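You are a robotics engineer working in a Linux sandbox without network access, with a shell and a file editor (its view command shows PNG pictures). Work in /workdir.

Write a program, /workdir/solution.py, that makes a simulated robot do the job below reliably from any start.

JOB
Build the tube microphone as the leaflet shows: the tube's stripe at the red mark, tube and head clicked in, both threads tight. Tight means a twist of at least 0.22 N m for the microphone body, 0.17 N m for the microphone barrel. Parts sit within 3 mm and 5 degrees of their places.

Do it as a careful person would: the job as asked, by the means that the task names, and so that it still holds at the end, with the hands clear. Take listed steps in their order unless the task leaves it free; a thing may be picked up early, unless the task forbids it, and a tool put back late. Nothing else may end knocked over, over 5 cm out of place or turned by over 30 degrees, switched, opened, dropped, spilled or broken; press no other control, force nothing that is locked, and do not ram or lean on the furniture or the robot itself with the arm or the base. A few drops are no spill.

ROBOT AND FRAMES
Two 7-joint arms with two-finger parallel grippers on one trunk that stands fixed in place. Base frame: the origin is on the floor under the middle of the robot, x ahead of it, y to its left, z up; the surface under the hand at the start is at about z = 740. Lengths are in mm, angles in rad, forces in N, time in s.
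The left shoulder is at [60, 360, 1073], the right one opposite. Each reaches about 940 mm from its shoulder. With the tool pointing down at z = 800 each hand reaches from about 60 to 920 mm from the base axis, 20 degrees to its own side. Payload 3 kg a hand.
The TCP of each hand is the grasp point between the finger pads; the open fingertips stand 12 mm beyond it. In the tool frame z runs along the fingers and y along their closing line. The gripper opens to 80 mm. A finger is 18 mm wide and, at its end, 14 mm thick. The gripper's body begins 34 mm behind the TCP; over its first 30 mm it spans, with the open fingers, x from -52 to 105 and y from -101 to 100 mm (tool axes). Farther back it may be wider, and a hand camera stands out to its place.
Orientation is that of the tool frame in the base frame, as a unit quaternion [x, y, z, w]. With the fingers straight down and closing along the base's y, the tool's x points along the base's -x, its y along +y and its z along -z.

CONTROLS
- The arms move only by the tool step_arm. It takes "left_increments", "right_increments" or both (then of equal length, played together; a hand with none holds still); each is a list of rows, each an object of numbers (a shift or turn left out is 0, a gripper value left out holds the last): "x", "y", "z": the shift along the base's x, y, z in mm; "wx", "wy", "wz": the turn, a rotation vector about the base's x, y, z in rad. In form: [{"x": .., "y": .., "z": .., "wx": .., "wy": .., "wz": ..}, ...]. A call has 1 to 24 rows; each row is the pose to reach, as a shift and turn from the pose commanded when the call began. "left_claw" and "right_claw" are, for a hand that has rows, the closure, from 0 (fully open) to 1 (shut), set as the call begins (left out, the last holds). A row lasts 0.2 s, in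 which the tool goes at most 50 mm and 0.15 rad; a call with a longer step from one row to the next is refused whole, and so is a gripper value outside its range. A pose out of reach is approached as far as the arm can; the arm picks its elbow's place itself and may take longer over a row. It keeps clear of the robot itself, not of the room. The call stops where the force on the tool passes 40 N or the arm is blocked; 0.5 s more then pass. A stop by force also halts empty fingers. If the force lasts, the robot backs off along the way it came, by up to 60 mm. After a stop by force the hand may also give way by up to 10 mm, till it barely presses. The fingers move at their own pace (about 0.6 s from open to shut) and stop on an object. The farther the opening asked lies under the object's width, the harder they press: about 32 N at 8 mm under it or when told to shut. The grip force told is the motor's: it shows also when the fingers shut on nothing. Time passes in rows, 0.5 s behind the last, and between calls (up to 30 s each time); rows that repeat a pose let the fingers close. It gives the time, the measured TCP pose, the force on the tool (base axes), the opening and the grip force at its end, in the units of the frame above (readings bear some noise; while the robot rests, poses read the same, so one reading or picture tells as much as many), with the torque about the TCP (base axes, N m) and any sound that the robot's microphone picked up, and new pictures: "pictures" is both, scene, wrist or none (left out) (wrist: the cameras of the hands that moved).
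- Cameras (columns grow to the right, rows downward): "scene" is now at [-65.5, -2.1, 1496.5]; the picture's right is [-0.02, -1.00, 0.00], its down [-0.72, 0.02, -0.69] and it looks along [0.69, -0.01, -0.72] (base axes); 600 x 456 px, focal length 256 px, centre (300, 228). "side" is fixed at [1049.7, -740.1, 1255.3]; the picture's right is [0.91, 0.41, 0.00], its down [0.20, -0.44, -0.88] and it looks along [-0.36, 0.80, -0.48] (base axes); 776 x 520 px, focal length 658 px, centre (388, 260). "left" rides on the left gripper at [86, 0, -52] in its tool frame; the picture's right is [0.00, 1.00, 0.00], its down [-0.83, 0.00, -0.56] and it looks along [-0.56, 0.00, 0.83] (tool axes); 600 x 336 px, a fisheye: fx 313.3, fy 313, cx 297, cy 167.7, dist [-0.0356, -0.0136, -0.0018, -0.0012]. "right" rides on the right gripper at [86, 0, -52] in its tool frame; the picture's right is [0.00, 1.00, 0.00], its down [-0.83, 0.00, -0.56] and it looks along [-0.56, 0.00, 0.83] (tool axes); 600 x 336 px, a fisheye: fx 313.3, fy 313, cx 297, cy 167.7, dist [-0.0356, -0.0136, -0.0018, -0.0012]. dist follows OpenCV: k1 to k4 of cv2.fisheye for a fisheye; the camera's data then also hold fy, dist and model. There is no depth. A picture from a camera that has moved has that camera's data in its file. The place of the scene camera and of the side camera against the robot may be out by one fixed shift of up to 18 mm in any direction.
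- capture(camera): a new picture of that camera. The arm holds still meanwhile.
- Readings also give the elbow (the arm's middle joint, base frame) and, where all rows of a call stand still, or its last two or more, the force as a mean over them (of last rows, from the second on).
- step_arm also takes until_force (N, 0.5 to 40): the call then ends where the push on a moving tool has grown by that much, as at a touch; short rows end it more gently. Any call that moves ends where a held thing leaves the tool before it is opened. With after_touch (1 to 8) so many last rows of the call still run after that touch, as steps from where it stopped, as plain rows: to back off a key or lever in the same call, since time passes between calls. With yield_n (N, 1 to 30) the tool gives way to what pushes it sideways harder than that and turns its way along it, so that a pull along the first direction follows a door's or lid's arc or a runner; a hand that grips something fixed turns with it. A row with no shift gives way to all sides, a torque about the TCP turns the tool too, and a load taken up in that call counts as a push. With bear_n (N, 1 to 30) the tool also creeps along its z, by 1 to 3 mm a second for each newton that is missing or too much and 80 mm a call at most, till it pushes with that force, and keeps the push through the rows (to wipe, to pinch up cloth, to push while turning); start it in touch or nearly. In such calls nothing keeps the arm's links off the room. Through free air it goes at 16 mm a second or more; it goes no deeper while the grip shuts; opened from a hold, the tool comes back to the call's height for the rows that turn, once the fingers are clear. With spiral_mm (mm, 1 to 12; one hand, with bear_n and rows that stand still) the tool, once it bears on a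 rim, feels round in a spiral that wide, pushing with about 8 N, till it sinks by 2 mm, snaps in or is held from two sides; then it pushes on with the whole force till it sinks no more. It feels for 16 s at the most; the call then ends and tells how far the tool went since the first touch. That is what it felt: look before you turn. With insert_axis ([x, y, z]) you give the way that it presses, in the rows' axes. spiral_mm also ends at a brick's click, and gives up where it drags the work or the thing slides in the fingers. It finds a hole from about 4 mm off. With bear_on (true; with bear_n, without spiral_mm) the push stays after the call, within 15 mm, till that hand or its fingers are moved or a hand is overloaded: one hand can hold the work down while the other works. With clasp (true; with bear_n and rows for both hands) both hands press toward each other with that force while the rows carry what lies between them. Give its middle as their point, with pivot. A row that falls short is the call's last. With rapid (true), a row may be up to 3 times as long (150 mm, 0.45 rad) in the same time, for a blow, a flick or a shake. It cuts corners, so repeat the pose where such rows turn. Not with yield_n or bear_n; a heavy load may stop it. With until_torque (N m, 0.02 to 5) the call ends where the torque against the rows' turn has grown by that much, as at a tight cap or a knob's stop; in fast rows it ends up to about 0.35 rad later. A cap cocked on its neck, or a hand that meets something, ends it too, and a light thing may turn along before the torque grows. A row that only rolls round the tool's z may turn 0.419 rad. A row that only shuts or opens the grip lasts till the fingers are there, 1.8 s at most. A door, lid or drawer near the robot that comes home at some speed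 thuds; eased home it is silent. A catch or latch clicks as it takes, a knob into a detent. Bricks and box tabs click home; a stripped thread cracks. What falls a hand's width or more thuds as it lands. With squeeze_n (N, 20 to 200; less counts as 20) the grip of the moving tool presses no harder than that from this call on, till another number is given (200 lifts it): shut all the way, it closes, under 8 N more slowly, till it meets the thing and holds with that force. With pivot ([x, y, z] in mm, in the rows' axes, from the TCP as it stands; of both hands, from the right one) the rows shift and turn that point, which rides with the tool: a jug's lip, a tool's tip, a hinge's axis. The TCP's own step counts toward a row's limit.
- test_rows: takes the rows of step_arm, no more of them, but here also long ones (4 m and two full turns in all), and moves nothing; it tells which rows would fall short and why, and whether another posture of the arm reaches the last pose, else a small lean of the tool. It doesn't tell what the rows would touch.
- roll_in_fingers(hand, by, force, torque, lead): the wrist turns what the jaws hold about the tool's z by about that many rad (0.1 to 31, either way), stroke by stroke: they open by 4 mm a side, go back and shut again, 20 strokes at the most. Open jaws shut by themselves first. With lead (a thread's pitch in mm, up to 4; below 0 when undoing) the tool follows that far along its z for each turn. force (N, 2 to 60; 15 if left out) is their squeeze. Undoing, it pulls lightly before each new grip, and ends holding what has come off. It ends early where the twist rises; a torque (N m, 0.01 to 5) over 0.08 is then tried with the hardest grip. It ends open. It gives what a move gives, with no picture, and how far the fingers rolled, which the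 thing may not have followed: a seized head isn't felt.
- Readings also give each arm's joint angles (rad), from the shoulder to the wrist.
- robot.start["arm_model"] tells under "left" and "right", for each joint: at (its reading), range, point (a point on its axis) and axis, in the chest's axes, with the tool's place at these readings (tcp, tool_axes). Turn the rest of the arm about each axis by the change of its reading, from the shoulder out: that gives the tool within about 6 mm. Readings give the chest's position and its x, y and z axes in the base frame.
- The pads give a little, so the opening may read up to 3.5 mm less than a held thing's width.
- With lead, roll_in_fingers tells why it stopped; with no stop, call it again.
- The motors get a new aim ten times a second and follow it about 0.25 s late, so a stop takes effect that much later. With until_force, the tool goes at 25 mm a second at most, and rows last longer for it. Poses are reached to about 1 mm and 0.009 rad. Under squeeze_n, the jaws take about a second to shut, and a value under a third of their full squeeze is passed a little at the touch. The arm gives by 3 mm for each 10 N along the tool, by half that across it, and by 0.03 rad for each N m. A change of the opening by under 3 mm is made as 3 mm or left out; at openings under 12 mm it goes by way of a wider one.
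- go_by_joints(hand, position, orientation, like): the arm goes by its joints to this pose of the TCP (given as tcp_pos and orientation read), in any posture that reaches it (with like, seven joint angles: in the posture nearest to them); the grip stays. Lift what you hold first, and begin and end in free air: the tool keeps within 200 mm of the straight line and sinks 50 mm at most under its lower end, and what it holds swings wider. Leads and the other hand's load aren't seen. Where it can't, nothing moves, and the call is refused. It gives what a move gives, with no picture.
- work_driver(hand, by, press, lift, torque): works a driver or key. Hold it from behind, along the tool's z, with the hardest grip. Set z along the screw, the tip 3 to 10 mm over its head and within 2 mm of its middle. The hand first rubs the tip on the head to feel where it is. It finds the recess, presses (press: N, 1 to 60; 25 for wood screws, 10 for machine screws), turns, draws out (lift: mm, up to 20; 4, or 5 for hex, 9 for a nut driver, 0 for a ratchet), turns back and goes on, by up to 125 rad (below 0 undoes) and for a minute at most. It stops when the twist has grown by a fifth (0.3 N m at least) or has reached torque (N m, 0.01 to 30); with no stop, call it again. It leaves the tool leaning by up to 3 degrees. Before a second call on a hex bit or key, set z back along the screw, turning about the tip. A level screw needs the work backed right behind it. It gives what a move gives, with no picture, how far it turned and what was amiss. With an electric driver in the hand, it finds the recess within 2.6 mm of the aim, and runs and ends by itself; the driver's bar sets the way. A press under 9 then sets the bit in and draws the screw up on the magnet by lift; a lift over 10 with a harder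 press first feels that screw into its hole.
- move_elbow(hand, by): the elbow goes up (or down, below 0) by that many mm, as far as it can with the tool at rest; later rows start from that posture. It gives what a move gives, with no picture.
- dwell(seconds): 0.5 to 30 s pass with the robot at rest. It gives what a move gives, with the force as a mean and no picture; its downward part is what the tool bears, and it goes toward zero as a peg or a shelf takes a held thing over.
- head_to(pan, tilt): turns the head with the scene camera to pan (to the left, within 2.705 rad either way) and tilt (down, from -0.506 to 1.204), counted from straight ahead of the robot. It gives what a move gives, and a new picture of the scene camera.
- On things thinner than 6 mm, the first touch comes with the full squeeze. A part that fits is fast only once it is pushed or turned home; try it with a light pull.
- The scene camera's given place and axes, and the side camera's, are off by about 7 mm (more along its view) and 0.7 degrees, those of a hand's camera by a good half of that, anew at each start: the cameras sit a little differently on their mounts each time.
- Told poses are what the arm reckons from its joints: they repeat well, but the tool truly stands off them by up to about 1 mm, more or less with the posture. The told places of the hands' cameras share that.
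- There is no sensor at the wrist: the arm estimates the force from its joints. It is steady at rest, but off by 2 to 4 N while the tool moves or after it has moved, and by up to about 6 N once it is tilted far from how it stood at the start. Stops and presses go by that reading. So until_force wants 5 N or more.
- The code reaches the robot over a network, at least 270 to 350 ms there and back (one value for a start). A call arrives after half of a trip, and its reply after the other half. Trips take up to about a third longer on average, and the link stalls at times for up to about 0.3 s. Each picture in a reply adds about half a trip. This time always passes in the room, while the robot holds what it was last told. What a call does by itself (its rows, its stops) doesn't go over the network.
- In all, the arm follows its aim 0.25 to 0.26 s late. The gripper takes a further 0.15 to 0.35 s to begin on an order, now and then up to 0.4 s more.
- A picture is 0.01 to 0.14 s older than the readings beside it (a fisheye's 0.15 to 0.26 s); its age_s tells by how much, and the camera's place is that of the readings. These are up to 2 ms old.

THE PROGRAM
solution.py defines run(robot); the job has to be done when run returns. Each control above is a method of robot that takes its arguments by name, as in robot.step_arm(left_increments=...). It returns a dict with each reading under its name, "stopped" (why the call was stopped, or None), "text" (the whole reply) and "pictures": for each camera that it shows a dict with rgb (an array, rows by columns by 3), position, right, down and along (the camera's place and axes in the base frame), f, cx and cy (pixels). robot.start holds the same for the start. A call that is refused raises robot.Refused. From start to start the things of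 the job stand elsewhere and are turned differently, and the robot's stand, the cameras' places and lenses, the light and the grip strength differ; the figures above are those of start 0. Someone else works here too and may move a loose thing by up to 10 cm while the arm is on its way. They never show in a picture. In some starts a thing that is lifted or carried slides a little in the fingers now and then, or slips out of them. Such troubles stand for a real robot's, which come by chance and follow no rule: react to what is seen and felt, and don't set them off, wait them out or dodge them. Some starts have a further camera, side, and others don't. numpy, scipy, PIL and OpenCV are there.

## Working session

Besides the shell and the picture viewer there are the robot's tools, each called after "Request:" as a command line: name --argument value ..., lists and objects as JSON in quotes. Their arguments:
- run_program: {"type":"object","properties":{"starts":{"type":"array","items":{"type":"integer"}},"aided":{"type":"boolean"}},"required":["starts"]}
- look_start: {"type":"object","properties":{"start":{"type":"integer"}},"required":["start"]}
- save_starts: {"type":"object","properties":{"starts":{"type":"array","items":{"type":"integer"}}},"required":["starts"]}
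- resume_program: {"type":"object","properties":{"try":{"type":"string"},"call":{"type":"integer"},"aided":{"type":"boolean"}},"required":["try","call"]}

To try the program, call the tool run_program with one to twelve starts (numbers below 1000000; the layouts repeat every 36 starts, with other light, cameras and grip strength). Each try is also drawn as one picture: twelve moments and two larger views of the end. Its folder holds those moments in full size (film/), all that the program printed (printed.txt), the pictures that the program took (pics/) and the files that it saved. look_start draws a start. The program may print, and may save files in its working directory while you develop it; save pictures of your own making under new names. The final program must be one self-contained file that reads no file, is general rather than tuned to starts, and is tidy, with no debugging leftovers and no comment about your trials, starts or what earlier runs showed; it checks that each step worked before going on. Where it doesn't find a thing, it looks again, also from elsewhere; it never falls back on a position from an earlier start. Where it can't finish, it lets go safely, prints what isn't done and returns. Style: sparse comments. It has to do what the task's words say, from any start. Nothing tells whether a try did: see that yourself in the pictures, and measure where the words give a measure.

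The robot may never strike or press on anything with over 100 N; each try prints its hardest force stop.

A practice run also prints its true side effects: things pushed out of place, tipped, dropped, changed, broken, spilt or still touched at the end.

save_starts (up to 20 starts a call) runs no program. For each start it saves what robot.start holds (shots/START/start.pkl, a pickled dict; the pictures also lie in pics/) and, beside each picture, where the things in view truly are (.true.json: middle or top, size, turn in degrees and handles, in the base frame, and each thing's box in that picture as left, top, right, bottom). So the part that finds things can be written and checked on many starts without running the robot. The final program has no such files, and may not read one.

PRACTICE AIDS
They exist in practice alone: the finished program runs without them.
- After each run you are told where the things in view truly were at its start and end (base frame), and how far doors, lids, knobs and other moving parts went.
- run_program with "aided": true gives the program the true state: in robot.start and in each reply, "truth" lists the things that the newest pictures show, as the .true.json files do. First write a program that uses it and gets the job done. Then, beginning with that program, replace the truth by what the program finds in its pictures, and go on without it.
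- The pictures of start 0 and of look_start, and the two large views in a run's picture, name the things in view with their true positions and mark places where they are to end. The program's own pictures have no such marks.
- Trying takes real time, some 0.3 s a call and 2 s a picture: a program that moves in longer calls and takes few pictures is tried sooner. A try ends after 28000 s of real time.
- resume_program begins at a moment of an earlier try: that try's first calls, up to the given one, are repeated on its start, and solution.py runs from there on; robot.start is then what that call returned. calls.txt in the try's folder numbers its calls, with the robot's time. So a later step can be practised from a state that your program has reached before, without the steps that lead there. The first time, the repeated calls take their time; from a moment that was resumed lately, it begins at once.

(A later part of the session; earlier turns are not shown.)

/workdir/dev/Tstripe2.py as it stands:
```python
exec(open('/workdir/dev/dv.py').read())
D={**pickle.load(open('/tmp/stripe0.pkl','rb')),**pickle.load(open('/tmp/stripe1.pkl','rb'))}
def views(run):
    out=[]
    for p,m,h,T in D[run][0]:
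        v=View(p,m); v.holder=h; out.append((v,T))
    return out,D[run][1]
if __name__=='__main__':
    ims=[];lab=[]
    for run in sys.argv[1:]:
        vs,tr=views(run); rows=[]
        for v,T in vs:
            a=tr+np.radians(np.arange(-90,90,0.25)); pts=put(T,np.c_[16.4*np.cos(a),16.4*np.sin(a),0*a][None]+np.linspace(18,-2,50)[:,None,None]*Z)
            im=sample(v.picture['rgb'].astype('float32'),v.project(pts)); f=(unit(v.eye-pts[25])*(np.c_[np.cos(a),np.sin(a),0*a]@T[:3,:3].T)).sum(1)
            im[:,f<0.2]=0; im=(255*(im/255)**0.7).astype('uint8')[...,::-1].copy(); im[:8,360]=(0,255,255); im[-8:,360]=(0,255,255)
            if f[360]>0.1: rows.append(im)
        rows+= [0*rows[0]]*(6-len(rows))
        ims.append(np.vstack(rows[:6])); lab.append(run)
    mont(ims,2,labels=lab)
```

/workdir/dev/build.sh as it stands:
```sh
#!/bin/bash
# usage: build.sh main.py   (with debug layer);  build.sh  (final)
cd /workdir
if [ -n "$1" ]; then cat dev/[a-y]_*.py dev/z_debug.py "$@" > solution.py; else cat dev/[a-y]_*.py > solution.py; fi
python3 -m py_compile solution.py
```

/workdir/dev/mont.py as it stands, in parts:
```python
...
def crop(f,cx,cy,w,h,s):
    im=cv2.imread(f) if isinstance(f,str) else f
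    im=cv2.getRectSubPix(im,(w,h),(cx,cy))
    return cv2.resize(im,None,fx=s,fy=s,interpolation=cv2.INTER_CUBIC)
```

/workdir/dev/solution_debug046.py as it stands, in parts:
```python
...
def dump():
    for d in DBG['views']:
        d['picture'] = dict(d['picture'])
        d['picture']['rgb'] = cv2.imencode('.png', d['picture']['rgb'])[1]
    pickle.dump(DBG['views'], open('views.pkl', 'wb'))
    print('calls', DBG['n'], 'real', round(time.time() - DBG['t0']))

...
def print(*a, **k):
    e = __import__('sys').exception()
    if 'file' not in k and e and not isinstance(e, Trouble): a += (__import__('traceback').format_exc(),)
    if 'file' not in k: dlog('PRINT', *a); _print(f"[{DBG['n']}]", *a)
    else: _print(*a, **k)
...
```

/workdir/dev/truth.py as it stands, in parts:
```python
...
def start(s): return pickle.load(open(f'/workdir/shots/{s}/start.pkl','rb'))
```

```bash
cd /workdir; ls runs/047_start303 runs/047_start303/pics | head -30; tail -30 runs/047_start303/calls.txt | cut -c1-260; cat dev/lg.sh; cat dev/resume.sh; cat dev/main.py; cat dev/main_r.py
```

```text
runs/047_start303:
calls.txt
film
film.png
pics
printed.txt
solution.py

runs/047_start303/pics:
000_left.json
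000_left.png
000_right.json
000_right.png
000_scene.json
000_scene.png
000_side.json
000_side.png
006_left.json
006_left.png
010_left.json
010_left.png
014_left.json
014_left.png
016_left.json
016_left.png
021_right.json
021_right.png
025_right.json
025_right.png
029_right.json
236 550.0 s step_arm
237 551.2 s step_arm
238 552.5 s step_arm
239 553.7 s step_arm
240 555.5 s step_arm
241 556.9 s step_arm
242 557.2 s capture
243 562.0 s go_by_joints
244 564.4 s go_by_joints
245 566.0 s step_arm
246 569.9 s go_by_joints
247 572.0 s go_by_joints
248 573.9 s go_by_joints
249 575.7 s go_by_joints
250 576.0 s capture
251 579.8 s step_arm
252 581.1 s step_arm
253 581.4 s capture
254 582.8 s step_arm
255 583.9 s step_arm
256 584.9 s step_arm
257 586.7 s step_arm
258 588.5 s step_arm
259 590.0 s step_arm
260 595.5 s capture
261 600.6 s capture
262 603.6 s capture
263 607.0 s capture
264 609.6 s capture
265 612.1 s capture
#!/bin/bash
# lg.sh run [from] [to] : short log
d=$(ls -d /workdir/runs/*$1 | tail -1)
awk -F'[][]' -v a=${2:-0} -v b=${3:-99999} '$2>=a && $2<=b' $d/log.txt | grep -v "go_by_joints.*[0-9] *$" | grep -v "step_arm.*{} ->.*[0-9] *$" | grep -v "capture" | grep -v " choose " | sed -E 's/ M \[[^]]*\]//; s/\[0\. 0\. 0\. 0\. 0\. 0\.\] //; s/the force on the tool changed by as much as was asked/felt/; s/ +/ /g' | cut -c1-${W:-330}
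#!/bin/bash
# usage: resume.sh main.py checkpoint.pkl
cd /workdir; dev/build.sh $1; echo "BLOB='$(base64 -w0 $2)'" >> solution.py
_run = run
def run(robot):
    try: _run(robot)
    finally: dump()
def run(robot):
    job = restore(robot, Builder, BLOB); DBG['n'] = 249
    try:
        job.persist('barrel', lambda: job.add('barrel'), 4); job.withdraw()
    finally: dump()
```

View /workdir/runs/047_start303/film.png

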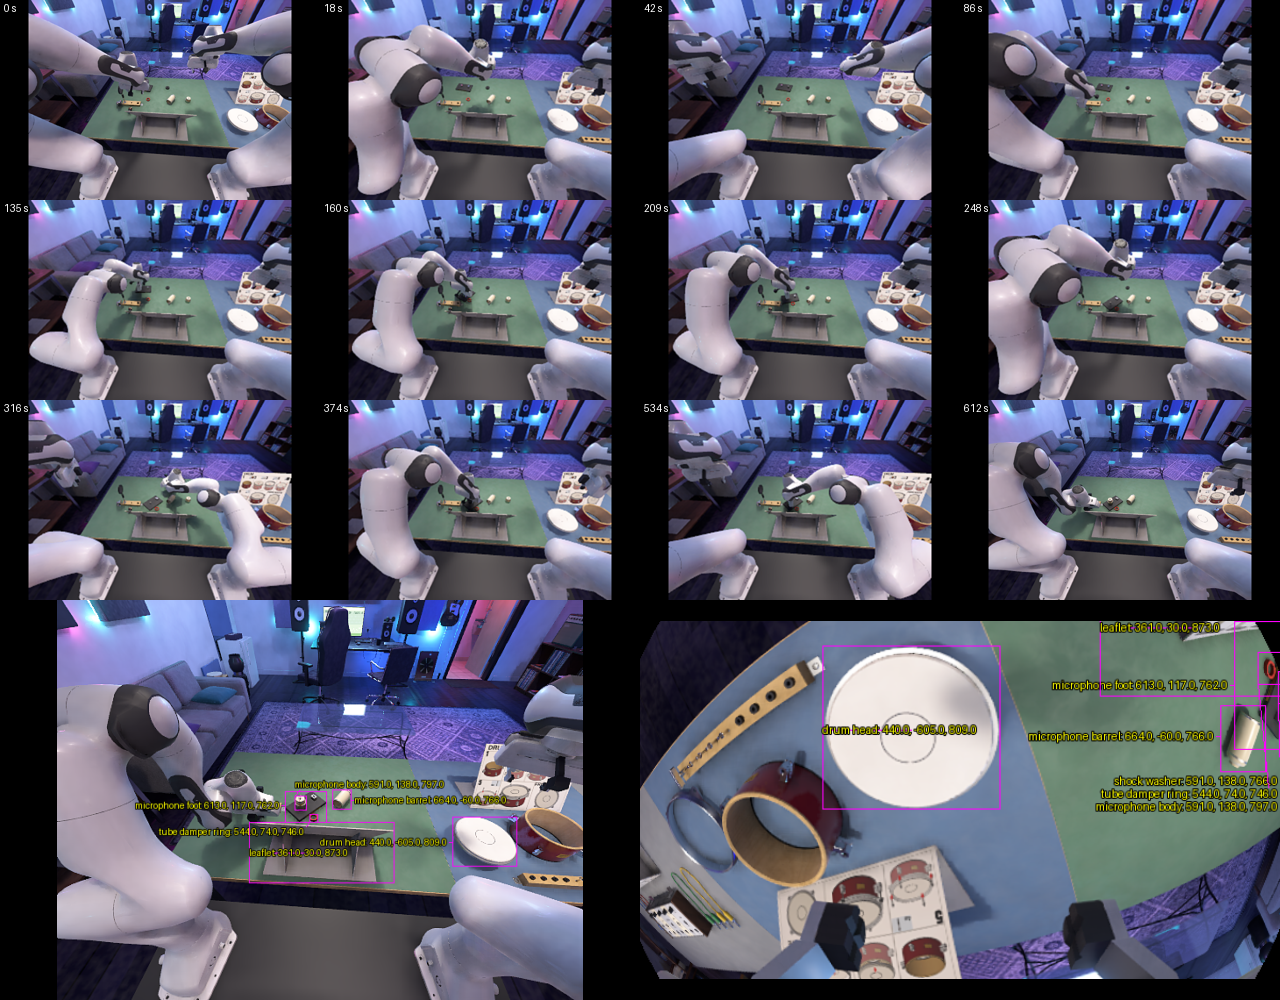

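```bash
cd /workdir; grep -n -i "stop\|71" runs/047_start300/calls.txt | cut -c1-300 | head -40; cat dev/z_debug.py
```

```text
71:71 155.5 s capture
82:82 271.1 s step_arm
138:138 371.6 s go_by_joints
171:171 430.9 s go_by_joints
196:196 471.1 s go_by_joints
271:271 602.4 s go_by_joints
304:304 711.0 s roll_in_fingers
371:371 853.5 s go_by_joints
382:382 871.1 s step_arm


# ================================================================ DEBUG (dev only)
import pickle, time, re, copy
np.set_printoptions(precision=2, suppress=True, linewidth=200)
DBG = dict(n=0, views=[], log=None, truth={}, t0=time.time())
def dlog(*a):
    if DBG['log'] is None: DBG['log'] = open('log.txt', 'w')
    print(f"[{DBG['n']}]", *a, file=DBG['log'], flush=True)
_call = Rig.call
def _dcall(self, control, **k):
    try: r = _call(self, control, **k)
    except Refusal as e:
        dlog('REFUSED', e, k.get('hand'), np.array(k.get('like', 0)), 'from', self.joints(k.get('hand', 'left'))); DBG['refused'] = DBG.get('refused', 0) + 1; raise
    DBG['n'] += 1
    hand = k.get('hand') or k.get('camera') or ('left' if 'left_increments' in k else 'right')
    opts = {a: (round(b, 2) if isinstance(b, float) else b) for a, b in k.items() if not a.endswith('increments') and a not in ('position', 'like', 'orientation', 'hand', 'camera') and (a, b) != ('squeeze_n', 200)}
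    rows = k.get(hand + '_increments')
    way = np.array([rows[-1].get(c, 0) for c in ('x', 'y', 'z', 'wx', 'wy', 'wz')]) if rows else ''
    extra = [l for l in r['text'].split('\n') if not re.match(r'(left_|right_|time_s|chest|head pan)', l)] if control != 'capture' else []
    g = self.reading
    if not DBG.get('quiet') or r['stopped']: dlog(f"t{g['time_s']:.0f}", control, hand, way, opts, '->', np.array(g[hand + '_tcp_pos']), 'F', np.array(g[hand + '_ft_force']), 'M', np.array(g[hand + '_moment']), 'w', g[hand + '_grip_width'], g[hand + '_finger_force'], re.sub(r"\w+ joints allow[^]]*]|the commanded pose.*|stops so far: \d+, the hardest at \d+ N", '', ' '.join(extra)))
    for t in r.get('truth', ()):
        DBG['truth'][t['name']] = t
    return r
Rig.call = _dcall
_look = Rig.look
def _dlook(self, hand):
    v = _look(self, hand)
    v.n, v.fits = DBG['n'], []
    DBG['views'].append(dict(n=v.n, hand=hand, picture=v.picture, mount=v.mount, opening=v.opening, cast=v.cast, fits=v.fits,
                             things=dict(self.things), held=dict(self.held), at=dict(self.at), truth=dict(DBG['truth'])))
    return v
Rig.look = _dlook
_fit = fit
def fit(shape, T, views, freedom, frame=None, others=()):
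    R, share = _fit(shape, T, views, freedom, frame, others)
    axes = np.eye(3) if frame is None else frame[:3, :3]
    if len(views) == 1 and hasattr(views[0], 'fits'):
        name = next((n for n, s in SHAPES.items() if s is shape), 'group')
        v = views[0]
        v.fits.append((name, R, share, v.project(put(R, visible_outline(v, shape, R, others)[0])), __import__('sys')._getframe(1).f_code.co_name))
        if v.fits[-1][-1] != 'settle' and __import__('sys')._getframe(3).f_code.co_name != '<lambda>' and (v.fits[-1][-1] != '<lambda>' or freedom[4] + freedom[5] < 0.05):
            dlog('   fit', name, v.fits[-1][-1], f'{share:.2f}', 'at', R[:3, 3], 'moved', (R[:3, 3] - T[:3, 3]) @ axes, np.degrees(rotvec(R[:3, :3] @ T[:3, :3].T) @ axes))
    return R, share
def _wrap(cls, name, show=lambda self, r, a: ''):
    f = getattr(cls, name)
    def g(self, *a, **k):
        r = f(self, *a, **k)
        dlog('  ', name, *[x for x in a if isinstance(x, str)], show(self, r, a))
        return r
    setattr(cls, name, g)
_P = lambda T: f"{T[:3, 3]} hd {np.degrees(bearing(T[:, 2 if T[2, 2] < .99 else 0])):.0f} tilt {np.degrees(np.arccos(np.clip(T[2, 2], -1, 1))):.0f}"
_wrap(Search, 'best', lambda s, r, a: f'{s.name} q {r[1]:.2f} {_P(r[0])}')
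_wrap(Scout, 'spot', lambda s, r, a: f'{r} {_P(s.things[a[0]])}')
_wrap(Hands, 'choose', lambda s, r, a: r and f'{r.hand} w{r.grasp.width} cost {r.grasp.cost:.2f}')
_stripe = stripe_in
def stripe_in(p):
    r = _stripe(p); dlog('   stripe', np.degrees(r[0]).round(1), round(r[1], 2), [(round(np.degrees(a)), round(float(b), 2)) for a, b in (peak(x.filled(0)) for x in p)]); return r
_swing = swing_in
def swing_in(views, name, *a):
    r = _swing(views, name, *a); r and dlog('   swing_in', name, r); return r
def TR(name):
    t = DBG['truth'].get({'foot':'microphone foot','washer':'shock washer','ring':'tube damper ring','body':'microphone body','tube':'microphone tube','barrel':'microphone barrel','head':'capsule head','shield':'pop shield'}[name])
    return t and f"TRUE {name} {t['centre']} yaw {t['yaw']} tilt {t['tilt']} z {t['foot_top_z']}"
def checkpoint(job, tag):
    dlog('CHECKPOINT', tag)
    pickle.dump({k: v for k, v in job.__dict__.items() if k not in ('robot', 'reading', 'fences')} | dict(n=DBG['n'], fence_ends=[b.ends for b in job.fences], reading={k: v for k, v in job.reading.items() if k != 'pictures'}, arms=None, model={k: job.reading.get(k) for k in ('arm_model', 'chest position')}), open(f'cp_{DBG["n"]}_{tag}.pkl', 'wb'))
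def restore(robot, cls, blob):
    import base64
    st = pickle.loads(base64.b64decode(blob))
    robot.start.update({k: v for k, v in st['model'].items() if k not in robot.start})
    job = cls(robot); DBG['n'] = st.pop('n')
    job.fences = [Box(*e) for e in st.pop('fence_ends')]
    for k in ('arms', 'model', 'reading'): st.pop(k)
    job.__dict__.update(st)
    return job
def dump():
    for d in DBG['views']:
        d['picture'] = dict(d['picture'])
        d['picture']['rgb'] = cv2.imencode('.png', d['picture']['rgb'])[1]
    pickle.dump(DBG['views'], open('views.pkl', 'wb'))
    print('calls', DBG['n'], 'real', round(time.time() - DBG['t0']))

_wrap(Builder, 'height', lambda s, r, a: f'{s.held[a[0]][0]} {r:.1f}')
_wrap(Builder, 'stands_at', lambda s, r, a: f'{r:.1f} {TR(a[0])}')
_wrap(Planner, 'foot_course', lambda s, r, a: f'{_P(s.things["foot"])} -> ' + str([([d is drag for d in DRAGS].index(True), len(way) - 1, _P(way[-1])) for drag, way in r]))
_wrap(Hands, 'push_clear'); _wrap(Hands, 'put_down'); _wrap(Hands, 'hand_over')
_tw = Builder.twist
def _twist(self, hand):
    DBG['quiet'] = True; r = _tw(self, hand); DBG['quiet'] = False; DBG.setdefault('tw', []).append(r); return r
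Builder.twist = _twist
_wrap(Builder, 'tighten', lambda s, r, a: f"{r} {DBG.pop('tw')}")
_persist = Builder.persist
def _dpersist(self, name, *a):
    checkpoint(self, name); r = _persist(self, name, *a); dlog('DONE', name, r, TR(name)); return r
_wrap(Scout, 'sight_work', lambda s, r, a: f"{_P(s.things['foot'])} {TR('foot')}")
_wrap(Hands, 'check_load', lambda s, r, a: f"{s.held[a[0]][0]} at {inv(s.held[a[0]][1])[:3, 3]} z {s.held[a[0]][1][:3, 2]} {TR(s.held[a[0]][0])}")
_wrap(Builder, 'pluck_ring', lambda s, r, a: r)
Builder.persist = _dpersist
_print = print
def print(*a, **k):
    e = __import__('sys').exception()
    if 'file' not in k and e and not isinstance(e, Trouble): a += (__import__('traceback').format_exc(),)
    if 'file' not in k: dlog('PRINT', *a); _print(f"[{DBG['n']}]", *a)
    else: _print(*a, **k)
```

```bash
cd /workdir; cp solution.py dev/solution_final047.py; dev/build.sh dev/main.py; sed -n 110,200p runs/047_start300/calls.txt | tr '\n' ';'
```

```text
110 318.7 s capture;111 326.0 s step_arm;112 327.1 s step_arm;113 328.3 s step_arm;114 330.4 s step_arm;115 332.3 s step_arm;116 333.8 s step_arm;117 336.4 s go_by_joints;118 338.4 s go_by_joints;119 340.3 s go_by_joints;120 341.6 s go_by_joints;121 343.4 s step_arm;122 343.9 s capture;123 345.8 s go_by_joints;124 348.1 s go_by_joints;125 350.6 s go_by_joints;126 353.1 s go_by_joints;127 355.4 s go_by_joints;128 355.8 s capture;129 357.4 s step_arm;130 357.8 s capture;131 359.1 s step_arm;132 360.6 s step_arm;133 362.4 s step_arm;134 364.3 s step_arm;135 366.6 s step_arm;136 368.2 s step_arm;137 368.6 s capture;138 371.6 s go_by_joints;139 374.4 s go_by_joints;140 374.9 s capture;141 376.8 s go_by_joints;142 377.2 s capture;143 379.3 s go_by_joints;144 379.7 s capture;145 381.8 s go_by_joints;146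 382.2 s capture;147 384.4 s go_by_joints;148 384.8 s capture;149 387.0 s go_by_joints;150 387.4 s capture;151 389.5 s go_by_joints;152 389.9 s capture;153 392.0 s go_by_joints;154 392.4 s capture;155 394.6 s go_by_joints;156 395.0 s capture;157 399.3 s go_by_joints;158 401.9 s go_by_joints;159 405.0 s go_by_joints;160 407.8 s go_by_joints;161 408.2 s capture;162 410.5 s step_arm;163 410.9 s capture;164 412.6 s step_arm;165 413.0 s capture;166 414.8 s step_arm;167 416.5 s step_arm;168 423.9 s step_arm;169 425.5 s step_arm;170 428.8 s go_by_joints;171 430.9 s go_by_joints;172 432.7 s step_arm;173 433.1 s capture;174 435.8 s go_by_joints;175 437.9 s go_by_joints;176 440.0 s go_by_joints;177 442.4 s go_by_joints;178 446.0 s go_by_joints;179 446.4 s capture;180 448.5 s go_by_joints;181 448.9 s capture;182 451.1 s go_by_joints;183 451.4 s capture;184 453.6 s go_by_joints;185 454.0 s capture;186 456.1 s go_by_joints;187 456.5 s capture;188 458.7 s go_by_joints;189 459.1 s capture;190 461.4 s go_by_joints;191 461.8 s capture;192 464.0 s go_by_joints;193 464.4 s capture;194 466.5 s go_by_joints;195 466.9 s capture;196 471.1 s go_by_joints;197 473.0 s go_by_joints;198 475.1 s go_by_joints;199 477.0 s go_by_joints;200 479.0 s go_by_joints;
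```

Request:
run_program --starts '[303,300]' --aided true

```text
start 303: the program ran to its end; ended at 1252 s after 582 calls; force stops 1, the hardest at 41 N; side effects: none; picture: runs/048_start303/film.png
truly, at the start (base frame, mm): microphone foot middle [836.0, 240.0, 762.0], turned -99.0 degrees; shock washer middle [854.0, -21.0, 747.0], turned -85.0 degrees; tube damper ring middle [658.0, 171.0, 746.0], turned 71.0 degrees; pop shield middle [590.0, 382.0, 852.0], turned 90.0 degrees; microphone body middle [665.0, -224.0, 764.0], turned -9.0 degrees; microphone tube middle [501.0, 313.0, 756.0], turned -90.0 degrees; microphone barrel middle [664.0, -60.0, 766.0], turned 149.0 degrees; capsule head middle [575.0, 431.0, 765.0], turned -3.0 degrees; leaflet middle [361.0, 30.0, 873.0], turned 90.0 degrees
truly, at the end (base frame, mm): microphone foot middle [679.0, 158.0, 762.0], turned -63.0 degrees; shock washer middle [665.0, 185.0, 766.0], turned 159.0 degrees; tube damper ring middle [666.0, 185.0, 844.0], turned 60.0 degrees; pop shield middle [703.0, 112.0, 871.0], turned 117.0 degrees; microphone body middle [666.0, 185.0, 797.0], turned -75.0 degrees; microphone tube middle [666.0, 185.0, 843.0], turned -76.0 degrees; microphone barrel middle [666.0, 185.0, 851.0], turned -75.0 degrees; capsule head middle [666.0, 185.0, 928.0], turned -57.0 degrees; drum head middle [440.0, -605.0, 809.0], turned -90.0 degrees
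[326] Trouble with the ring: no hand can take the ring.
[582] The microphone is built.
[582] calls 582 real 1053

start 300: the program ran to its end; ended at 937 s after 413 calls; force stops 0; side effects: none; picture: runs/048_start300/film.png
truly, at the start (base frame, mm): microphone foot middle [409.0, -155.0, 762.0], turned 91.0 degrees; shock washer middle [547.0, 39.0, 747.0], turned 56.0 degrees; tube damper ring middle [656.0, -123.0, 746.0], turned 9.0 degrees; pop shield middle [660.0, -332.0, 852.0], turned -90.0 degrees; microphone body middle [358.0, 128.0, 764.0], turned 18.0 degrees; microphone tube middle [550.0, -166.0, 756.0], turned -51.0 degrees; microphone barrel middle [617.0, 146.0, 766.0], turned -71.0 degrees; capsule head middle [597.0, -276.0, 765.0], turned -134.0 degrees; leaflet middle [881.0, 23.0, 873.0], turned -91.0 degrees
truly, at the end (base frame, mm): microphone foot middle [404.0, -157.0, 762.0], turned 87.0 degrees; shock washer middle [402.0, -186.0, 766.0], turned 67.0 degrees; tube damper ring middle [403.0, -187.0, 844.0], turned 19.0 degrees; pop shield middle [407.0, -105.0, 871.0], turned -92.0 degrees; microphone body middle [403.0, -187.0, 797.0], turned 128.0 degrees; microphone tube middle [403.0, -187.0, 843.0], turned 129.0 degrees; microphone barrel middle [403.0, -187.0, 851.0], turned -111.0 degrees; capsule head middle [403.0, -186.0, 928.0], turned 122.0 degrees
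[413] The microphone is built.
[413] calls 413 real 833
```

```bash
cd /workdir; sed -n 200,440p runs/047_start300/calls.txt | sed -E 's/ s / /; s/go_by_joints/J/; s/step_arm/S/; s/capture/C/' | tr '\n' ';'; ls runs/047_start300/pics | grep png | tr '\n' ' '; cat runs/047_start300/pics/165_*.json; python3 - <<'E'
from PIL import Image
import glob
fs=[glob.glob(f'/workdir/runs/047_start300/pics/{n:03d}_*.png')[0] for n in (161,163,165,173)]
im=Image.new('RGB',(1200,672))
for k,f in enumerate(fs): im.paste(Image.open(f),(600*(k%2),336*(k//2)))
im.save('/tmp/a.png')
E
```

```text
200 479.0 J;201 480.3 J;202 482.6 J;203 484.7 J;204 485.1 C;205 487.4 S;206 487.8 C;207 489.6 S;208 489.9 C;209 491.7 S;210 494.0 S;211 497.2 S;212 499.3 S;213 500.8 S;214 501.3 C;215 504.1 J;216 506.4 J;217 508.7 J;218 510.9 J;219 512.2 J;220 514.0 S;221 517.5 J;222 519.9 J;223 520.3 C;224 522.5 S;225 523.8 S;226 524.1 C;227 529.7 J;228 530.1 C;229 532.9 J;230 533.2 C;231 534.6 S;232 535.9 S;233 536.3 C;234 537.8 S;235 538.9 S;236 540.0 S;237 541.8 S;238 544.0 S;239 545.5 S;240 547.0 S;241 548.5 J;242 551.0 J;243 551.3 C;244 554.3 S;245 554.7 C;246 556.5 S;247 556.9 C;248 558.7 S;249 561.4 S;250 563.3 S;251 564.8 S;252 565.3 C;253 569.5 J;254 572.5 J;255 574.4 S;256 576.8 J;257 579.8 J;258 580.2 C;259 582.8 S;260 584.1 S;261 584.5 C;262 586.3 S;263 587.4 S;264 588.6 S;265 590.6 S;266 592.7 S;267 594.2 S;268 597.4 J;269 599.2 J;270 601.1 J;271 602.4 J;272 604.3 S;273 604.7 C;274 606.5 J;275 608.9 J;276 611.3 J;277 612.9 J;278 613.3 C;279 615.1 S;280 615.5 C;281 617.1 S;282 618.5 S;283 620.4 S;284 622.2 S;285 624.1 S;286 625.8 S;287 626.2 C;288 629.7 J;289 630.1 C;290 633.9 J;291 636.4 J;292 637.7 J;293 639.4 J;294 641.9 J;295 644.2 J;296 645.4 J;297 645.8 C;298 647.9 S;299 648.3 C;300 650.0 S;301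 650.4 C;302 652.2 S;303 658.0 S;304 711.0 roll_in_fingers;305 736.4 roll_in_fingers;306 738.1 S;307 739.4 S;308 740.6 S;309 741.9 S;310 743.2 S;311 744.5 S;312 746.9 S;313 748.2 S;314 749.5 S;315 750.8 S;316 752.0 S;317 753.4 S;318 754.6 S;319 755.9 S;320 757.2 S;321 758.9 S;322 760.4 S;323 760.8 C;324 765.4 J;325 768.1 J;326 769.8 S;327 772.9 J;328 775.2 J;329 778.1 J;330 779.6 J;331 782.1 J;332 782.5 C;333 784.0 S;334 785.2 S;335 785.6 C;336 787.2 S;337 788.3 S;338 790.1 S;339 792.0 S;340 794.2 S;341 795.7 S;342 796.1 C;343 798.8 J;344 800.3 J;345 802.5 J;346 804.9 J;347 807.3 J;348 809.6 J;349 814.5 S;350 816.4 S;351 817.8 S;352 821.1 J;353 823.4 J;354 825.3 S;355 827.4 J;356 829.4 J;357 829.8 C;358 835.5 J;359 836.7 J;360 837.1 C;361 838.5 S;362 839.8 S;363 840.2 C;364 841.7 S;365 842.7 S;366 843.8 S;367 845.7 S;368 847.6 S;369 849.0 S;370 851.4 J;371 853.5 J;372 855.9 S;373 856.3 C;374 859.7 J;375 862.7 J;376 864.3 J;377 864.7 C;378 866.3 S;379 866.6 C;380 868.1 S;381 869.3 S;382 871.1 S;383 873.1 S;384 875.4 S;385 877.1 S;386 877.5 C;387 881.0 J;388 881.4 C;389 883.9 J;390 886.5 J;391 889.1 J;392 890.4 J;393 892.7 J;394 895.0 J;395 895.3 C;396 897.6 S;397 897.9 C;398 899.8 S;399 900.2 C;400 902.1 S;401 904.2 S;402 909.0 S;403 911.4 S;404 912.8 S;405 913.2 C;406 916.1 S;407 917.5 J;408 919.6 J;409 921.6 J;410 923.0 J;411 923.4 C;412 924.9 S;413 926.1 S;414 926.5 C;415 928.0 S;416 929.1 S;417 930.1 S;418 932.2 S;419 934.0 S;420 935.5 S;421 936.9 J;422 939.1 J;423 941.2 J;424 941.6 C;425 943.9 S;426 944.3 C;427 946.2 S;428 946.6 C;429 948.6 S;430 951.6 S;431 953.4 S;432 955.3 S;433 956.8 S;434 957.1 C;435 960.3 J;436 963.0 J;000_left.png 000_right.png 000_scene.png 000_side.png 006_left.png 010_left.png 014_left.png 016_left.png 021_right.png 024_right.png 028_right.png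 030_right.png 034_right.png 038_right.png 042_right.png 056_right.png 058_right.png 061_right.png 069_right.png 074_right.png 078_right.png 088_right.png 091_right.png 093_right.png 123_right.png 130_left.png 133_left.png 146_left.png 153_right.png 155_right.png 163_right.png 166_left.png 168_left.png 170_left.png 172_left.png 174_left.png 177_left.png 179_left.png 181_left.png 183_left.png 189_right.png 191_right.png 193_right.png 202_right.png 208_left.png 210_left.png 212_left.png 215_left.png 217_left.png 219_left.png 221_left.png 223_left.png 225_left.png 235_right.png 237_right.png 239_right.png 245_right.png 255_left.png 258_left.png 260_left.png 262_left.png 266_left.png 276_left.png 278_left.png 280_left.png 286_left.png 292_right.png 295_right.png 308_right.png 313_left.png 315_left.png 323_left.png 325_right.png 333_left.png 335_left.png 337_left.png 362_left.png 371_right.png 374_right.png 382_right.png 397_left.png 401_left.png 404_left.png 414_left.png 418_right.png 420_right.png 427_right.png 430_left.png 437_right.png 439_right.png 441_right.png 447_right.png 453_right.png 456_right.png 467_right.png 469_right.png 471_right.png 477_right.png cat: 'runs/047_start300/pics/165_*.json': No such file or directory
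Traceback (most recent call last):
  File "<stdin>", line 3, in <module>
IndexError: list index out of range
```

View /tmp/a.png

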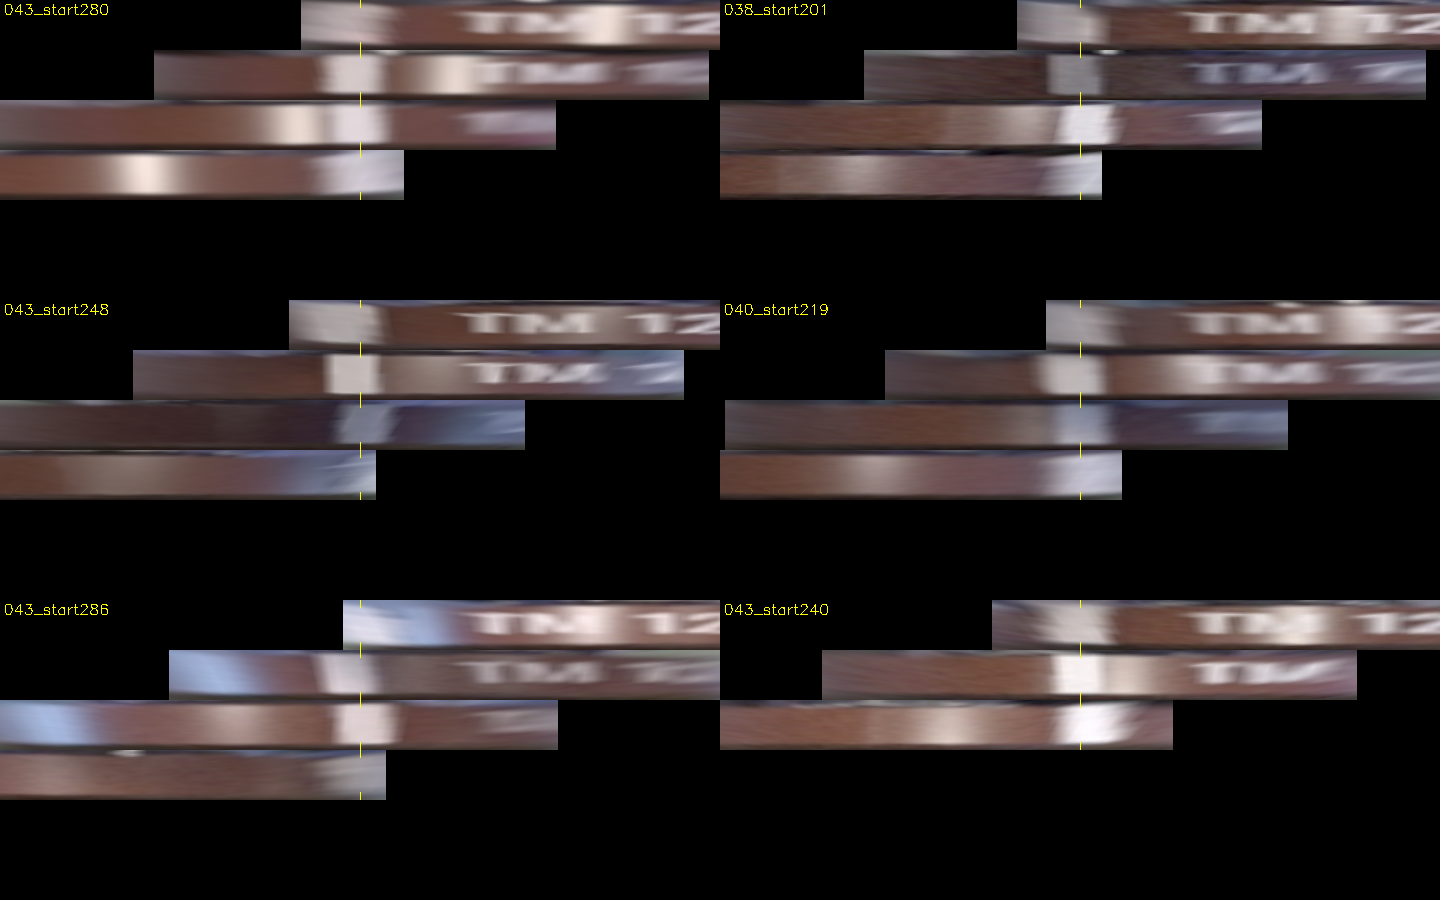

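```bash
cd /workdir; cat > dev/Tpics.py <<'E'
import sys,glob,os
from PIL import Image, ImageDraw
def pics(run):
    d=glob.glob(f'/workdir/runs/*{run}')[-1]
    caps=[int(l.split()[0]) for l in open(d+'/calls.txt') if l.strip().endswith('capture')]
    fs=sorted(f for f in glob.glob(d+'/pics/*.png') if not os.path.basename(f).startswith('000'))
    assert len(caps)==len(fs),(len(caps),len(fs))
    return dict(zip(caps,fs))
if __name__=='__main__':
    m=pics(sys.argv[1]); ns=list(map(int,sys.argv[2:]))
    im=Image.new('RGB',(1200,336*((len(ns)+1)//2)))
    for k,n in enumerate(ns):
        p=Image.open(m[n]).convert('RGB'); ImageDraw.Draw(p).text((4,4),str(n),fill='yellow'); im.paste(p,(600*(k%2),336*(k//2)))
    im.save('/tmp/a.png')
E
python3 dev/Tpics.py 047_start300 161 163 165 173 204 208
```

```text
(no output)
```

View /tmp/a.png

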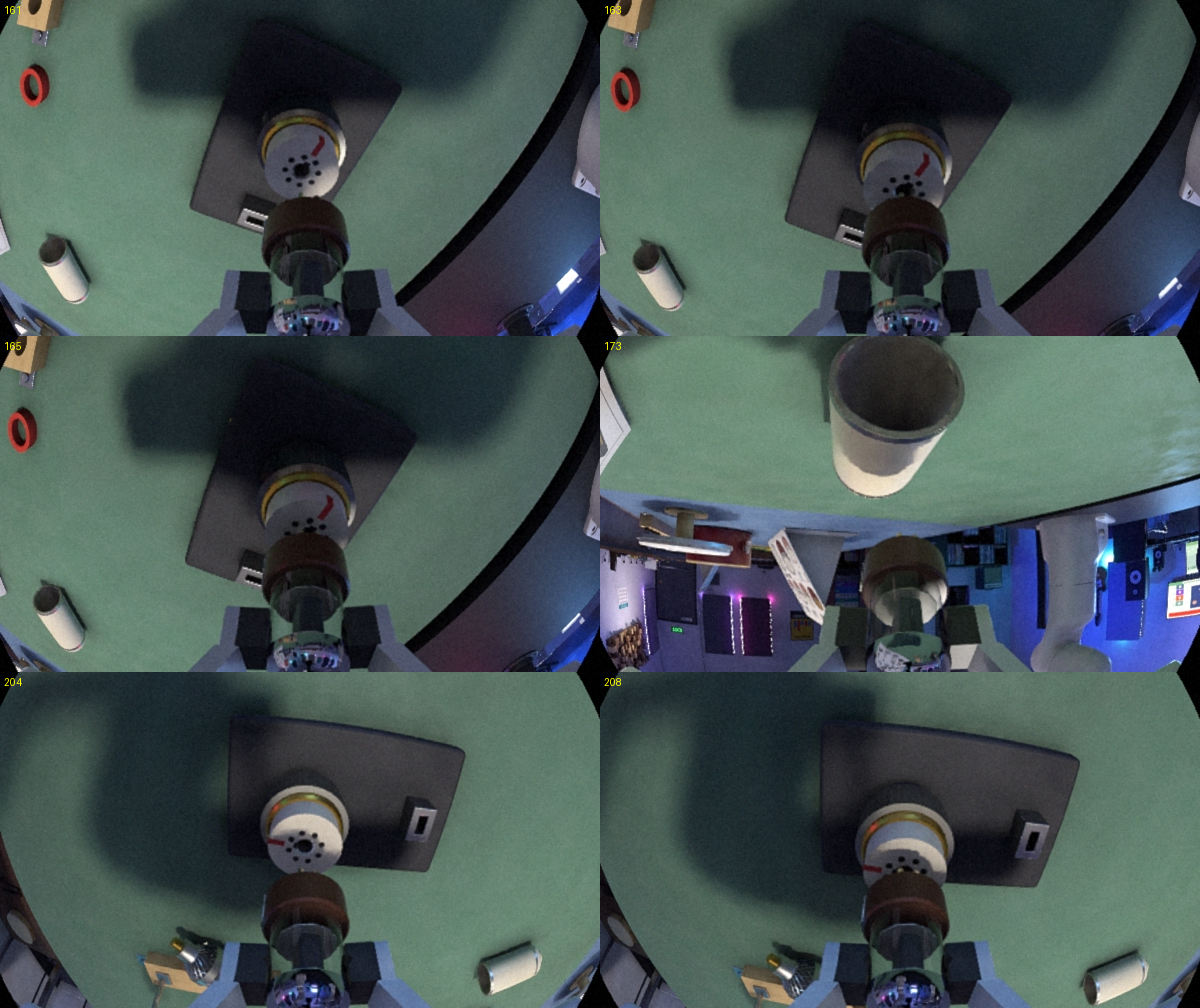

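```bash
cd /workdir; python3 - <<'E'
import sys; sys.path.insert(0,'dev')
from Tpics import *
m=pics('047_start300')
ns=[140,142,144,146,148,150,152,154,156,179,181,183,185,187,189,191,193,195]
im=Image.new('RGB',(1500,1200))
for k,n in enumerate(ns):
    p=Image.open(m[n]).convert('RGB').crop((200,60,400,260)).resize((300,300),Image.LANCZOS); ImageDraw.Draw(p).text((4,4),str(n),fill='yellow'); j=k+(k>8); im.paste(p,(300*(j%5),300*(j//5)))
im.save('/tmp/a.png')
E
```

```text
(no output)
```

View /tmp/a.png

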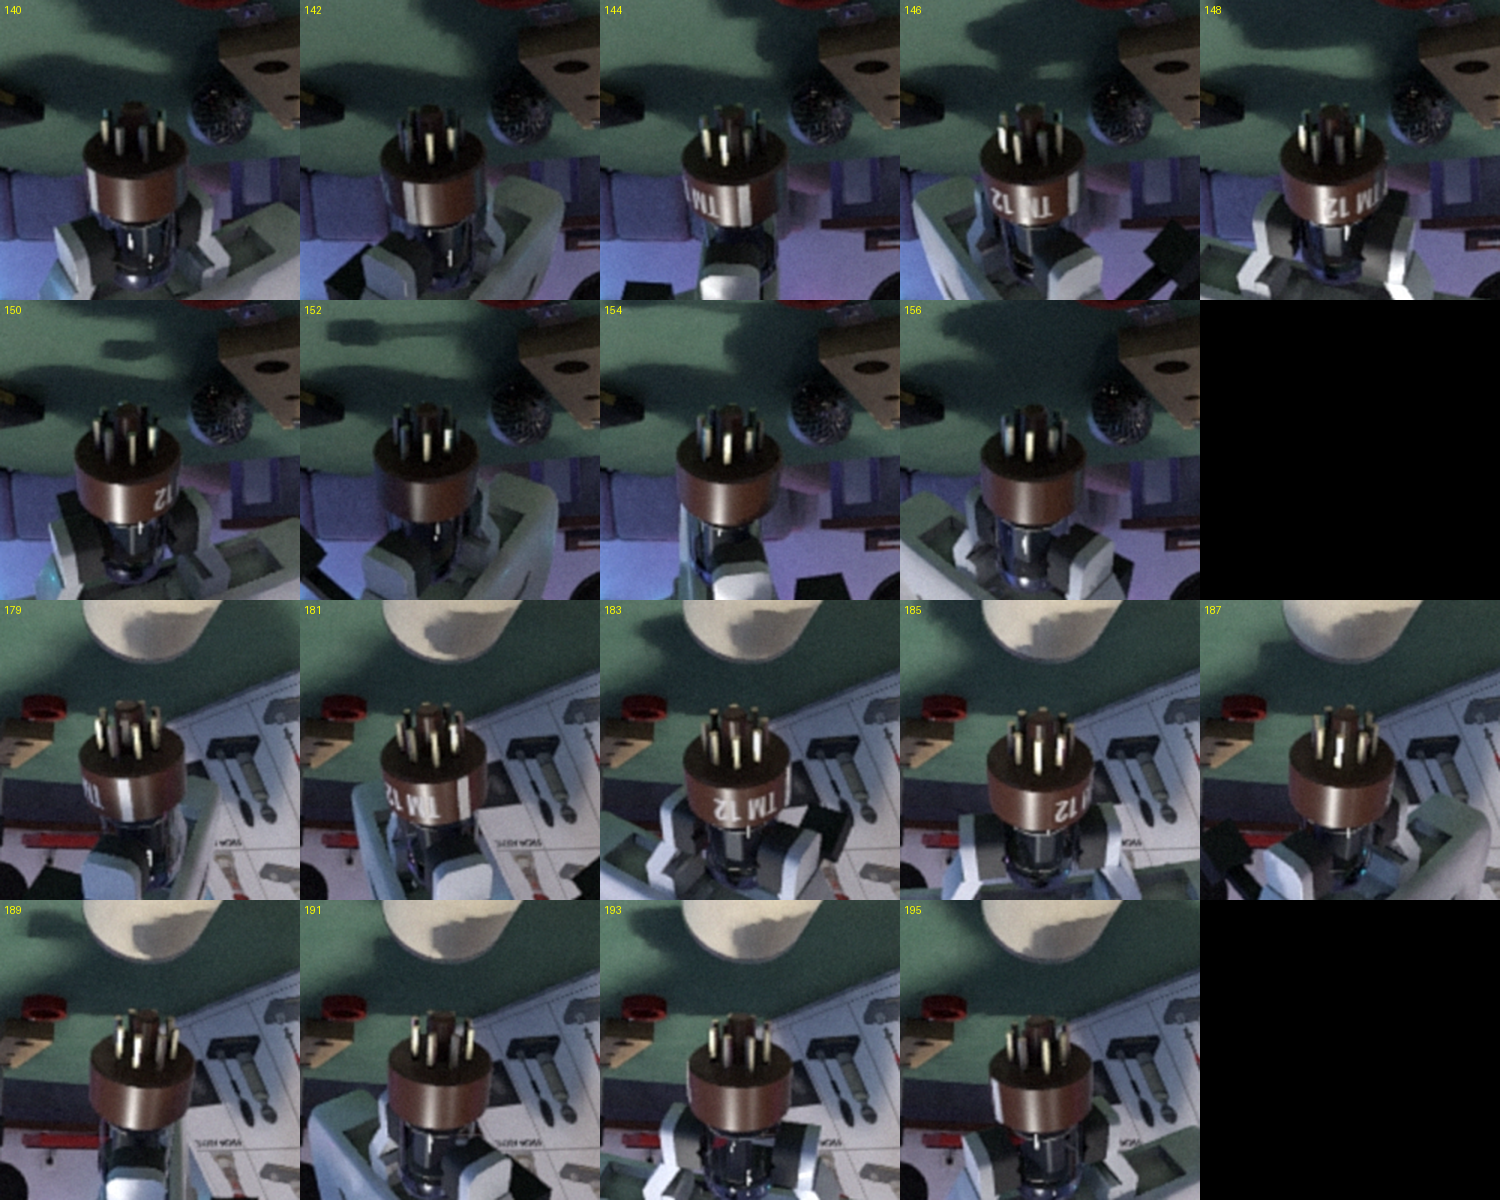

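```bash
cd /workdir; cat > solution.py <<'E'
import pickle
def run(robot):
    print(robot.start["text"])
    pickle.dump({k: v for k, v in robot.start.items() if k != "pictures"}, open("st.pkl", "wb"))
E
cat dev/Tstripe3.py
```

```text
exec(open('/workdir/dev/Tstripe2.py').read().split("if __name__")[0])
from scipy.ndimage import gaussian_filter1d as G
P={}
for run in D:
    vs,tr=views(run); pr=[]
    for v,T in vs:
        px,f=wall(v,T,16.4,3,13); L=sample(v.logs,px)
        pr.append((L,f))
    P[run]=pr,tr
def prof(L,f,q=25):
    pale=np.percentile(L[...,1:].mean(-1),q,axis=1); return np.ma.array(pale-np.median(pale[f>.4]),mask=f<=.4)
def sub(s,k): return k+np.clip((s[k-1]-s[(k+1)%360])/(2*(s[k-1]+s[(k+1)%360]-2*s[k])),-.5,.5)
def est(pr,mode,half=7,pw=2,sig=1,fm=.4):
    ps=[prof(*p) for p in pr]; a,_=stripe_in(ps)
    if mode=='old': return a
    if mode=='min': return peak(np.ma.array(ps).min(0).filled(0))[0]
    if mode=='wmean':
        w=np.array([np.maximum(f-fm,0)**pw for _,f in pr]); return peak((np.array([p.data for p in ps])*w).sum(0)/(w.sum(0)+1e-9)*(abs(wrap(DEGREES-a))<.3))[0]
    s=0
    for p,(L,f) in zip(ps,pr):
        d=p.data if mode=='log' else np.exp(p.data)
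        g=G(d,sig,order=1,mode='wrap')
        s=s+(np.roll(g,half)-np.roll(g,-half))*np.maximum(f-fm,0)**pw
    s=np.where(abs(wrap(DEGREES-a))<.15,s,s.min()); return np.radians(sub(s,s.argmax()))
def ev(*a,**k):
    e=np.array([np.degrees(wrap(tr-est(pr,*a,**k))) for pr,tr in P.values()]); print(a,k,'mean %.2f sd %.2f min %.1f max %.1f'%(e.mean(),e.std(),e.min(),e.max()))
ev('old')
```

Request:
resume_program --try "047_start300" --call 168

```text
start 300: the program ran to its end; ended at 424 s after 0 calls; force stops 2, the hardest at 71 N; side effects: tm tube is still touched; picture: runs/049_start300/film.png
truly, at the start (base frame, mm): microphone foot middle [409.0, -155.0, 762.0], turned 91.0 degrees; shock washer middle [547.0, 39.0, 747.0], turned 56.0 degrees; tube damper ring middle [656.0, -123.0, 746.0], turned 9.0 degrees; pop shield middle [660.0, -332.0, 852.0], turned -90.0 degrees; microphone body middle [358.0, 128.0, 764.0], turned 18.0 degrees; microphone tube middle [550.0, -166.0, 756.0], turned -51.0 degrees; microphone barrel middle [617.0, 146.0, 766.0], turned -71.0 degrees; capsule head middle [597.0, -276.0, 765.0], turned -134.0 degrees; leaflet middle [881.0, 23.0, 873.0], turned -91.0 degrees
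truly, at the end (base frame, mm): microphone foot middle [408.0, -156.0, 762.0], turned 90.0 degrees; shock washer middle [408.0, -185.0, 766.0], turned -73.0 degrees; tube damper ring middle [656.0, -123.0, 746.0], turned 9.0 degrees; pop shield middle [660.0, -332.0, 852.0], turned -90.0 degrees; microphone body middle [408.0, -186.0, 797.0], turned -5.0 degrees; microphone tube middle [407.0, -188.0, 854.0], turned 104.0 degrees; microphone barrel middle [617.0, 146.0, 766.0], turned -71.0 degrees; capsule head middle [597.0, -276.0, 765.0], turned -134.0 degrees
time_s: 423.9
left_tcp_pos: [400.1, 520.0, 1130.2]
left_orientation: [0.564, 0.826, 0.0, 0.001]
left_ft_force: [-0.2, 0.1, -0.2]
left_mean force: [-0.36, -0.78, 0.12]
left_moment: [-0.09, 0.12, -0.32]
left_grip_width: 80.0
left_finger_force: 0.0
left_joint angles: [-0.429, -0.574, -0.01, 2.473, -0.003, 1.241, -1.634]
left_elbow: [-33.9, 317.9, 1383.1]
right_tcp_pos: [405.8, -187.7, 870.6]
right_orientation: [0.843, -0.537, 0.012, -0.007]
right_ft_force: [1.4, -0.8, 0.6]
right_mean force: [-0.1, -1.42, 7.87]
right_moment: [-0.1, 0.18, 0.03]
right_grip_width: 25.5
right_finger_force: 33.6
right_joint angles: [-1.274, 0.761, 1.562, 2.684, -1.178, 0.852, -0.738]
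right_elbow: [203.0, -545.2, 1301.0]
right joints allow a turn about the tool's z of: [3.316, -2.967]
the right tool went since the first touch: [-1.1, -3.8, -0.8]
chest position: [0.1, 0.1, 1073.1]
chest axes: [[1.0, 0.0, -0.0001], [0.0, 1.0, -0.0001], [0.0001, 0.0001, 1.0]]
head pan, tilt: [-0.084, 0.855]
stops so far: 2, the hardest at 71 N
stopped in row 3 (right hand): it sank and bears again, or is held from two sides; the commanded pose is now the measured one
```

Request:
resume_program --try "047_start303" --call 259

```text
start 303: the program ran to its end; ended at 590 s after 0 calls; force stops 1, the hardest at 40 N; side effects: tm tube is still touched; picture: runs/050_start303/film.png
truly, at the start (base frame, mm): microphone foot middle [836.0, 240.0, 762.0], turned -99.0 degrees; shock washer middle [854.0, -21.0, 747.0], turned -85.0 degrees; tube damper ring middle [658.0, 171.0, 746.0], turned 71.0 degrees; pop shield middle [590.0, 382.0, 852.0], turned 90.0 degrees; microphone body middle [665.0, -224.0, 764.0], turned -9.0 degrees; microphone tube middle [501.0, 313.0, 756.0], turned -90.0 degrees; microphone barrel middle [664.0, -60.0, 766.0], turned 149.0 degrees; capsule head middle [575.0, 431.0, 765.0], turned -3.0 degrees; leaflet middle [361.0, 30.0, 873.0], turned 90.0 degrees
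truly, at the end (base frame, mm): microphone foot middle [613.0, 117.0, 762.0], turned -43.0 degrees; shock washer middle [591.0, 138.0, 766.0], turned -88.0 degrees; tube damper ring middle [544.0, 74.0, 746.0], turned 71.0 degrees; pop shield middle [590.0, 382.0, 852.0], turned 90.0 degrees; microphone body middle [591.0, 138.0, 797.0], turned -101.0 degrees; microphone tube middle [501.0, 313.0, 781.0], turned -90.0 degrees; microphone barrel middle [664.0, -60.0, 766.0], turned 149.0 degrees; capsule head middle [575.0, 431.0, 765.0], turned -3.0 degrees; leaflet middle [361.0, 30.0, 873.0], turned 90.0 degrees; drum head middle [440.0, -605.0, 809.0], turned -90.0 degrees
time_s: 590.0
left_tcp_pos: [513.0, 313.3, 780.7]
left_orientation: [0.992, -0.011, 0.129, 0.001]
left_ft_force: [1.9, -0.2, -1.4]
left_moment: [-0.04, 0.05, -0.13]
left_grip_width: 32.2
left_finger_force: 36.4
left_joint angles: [-0.222, 0.433, 0.115, 2.454, -1.485, 0.012, -1.803]
left_elbow: [264.1, 395.9, 1326.1]
right_tcp_pos: [400.4, -519.0, 1129.9]
right_orientation: [0.199, 0.98, -0.001, -0.001]
right_ft_force: [1.9, 1.0, -1.6]
right_moment: [-0.14, -0.11, -0.06]
right_grip_width: 67.6
right_finger_force: 0.0
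right_joint angles: [-0.433, -0.572, -0.003, 2.473, -0.003, 1.243, -0.035]
right_elbow: [-33.0, -317.0, 1383.2]
left joints allow a turn about the tool's z of: [1.92, -6.283]
chest position: [0.2, 0.2, 1072.9]
chest axes: [[1.0, 0.0001, -0.0001], [-0.0001, 1.0, -0.0001], [0.0001, 0.0001, 1.0]]
head pan, tilt: [0.066, 0.806]
stops so far: 1, the hardest at 40 N
```

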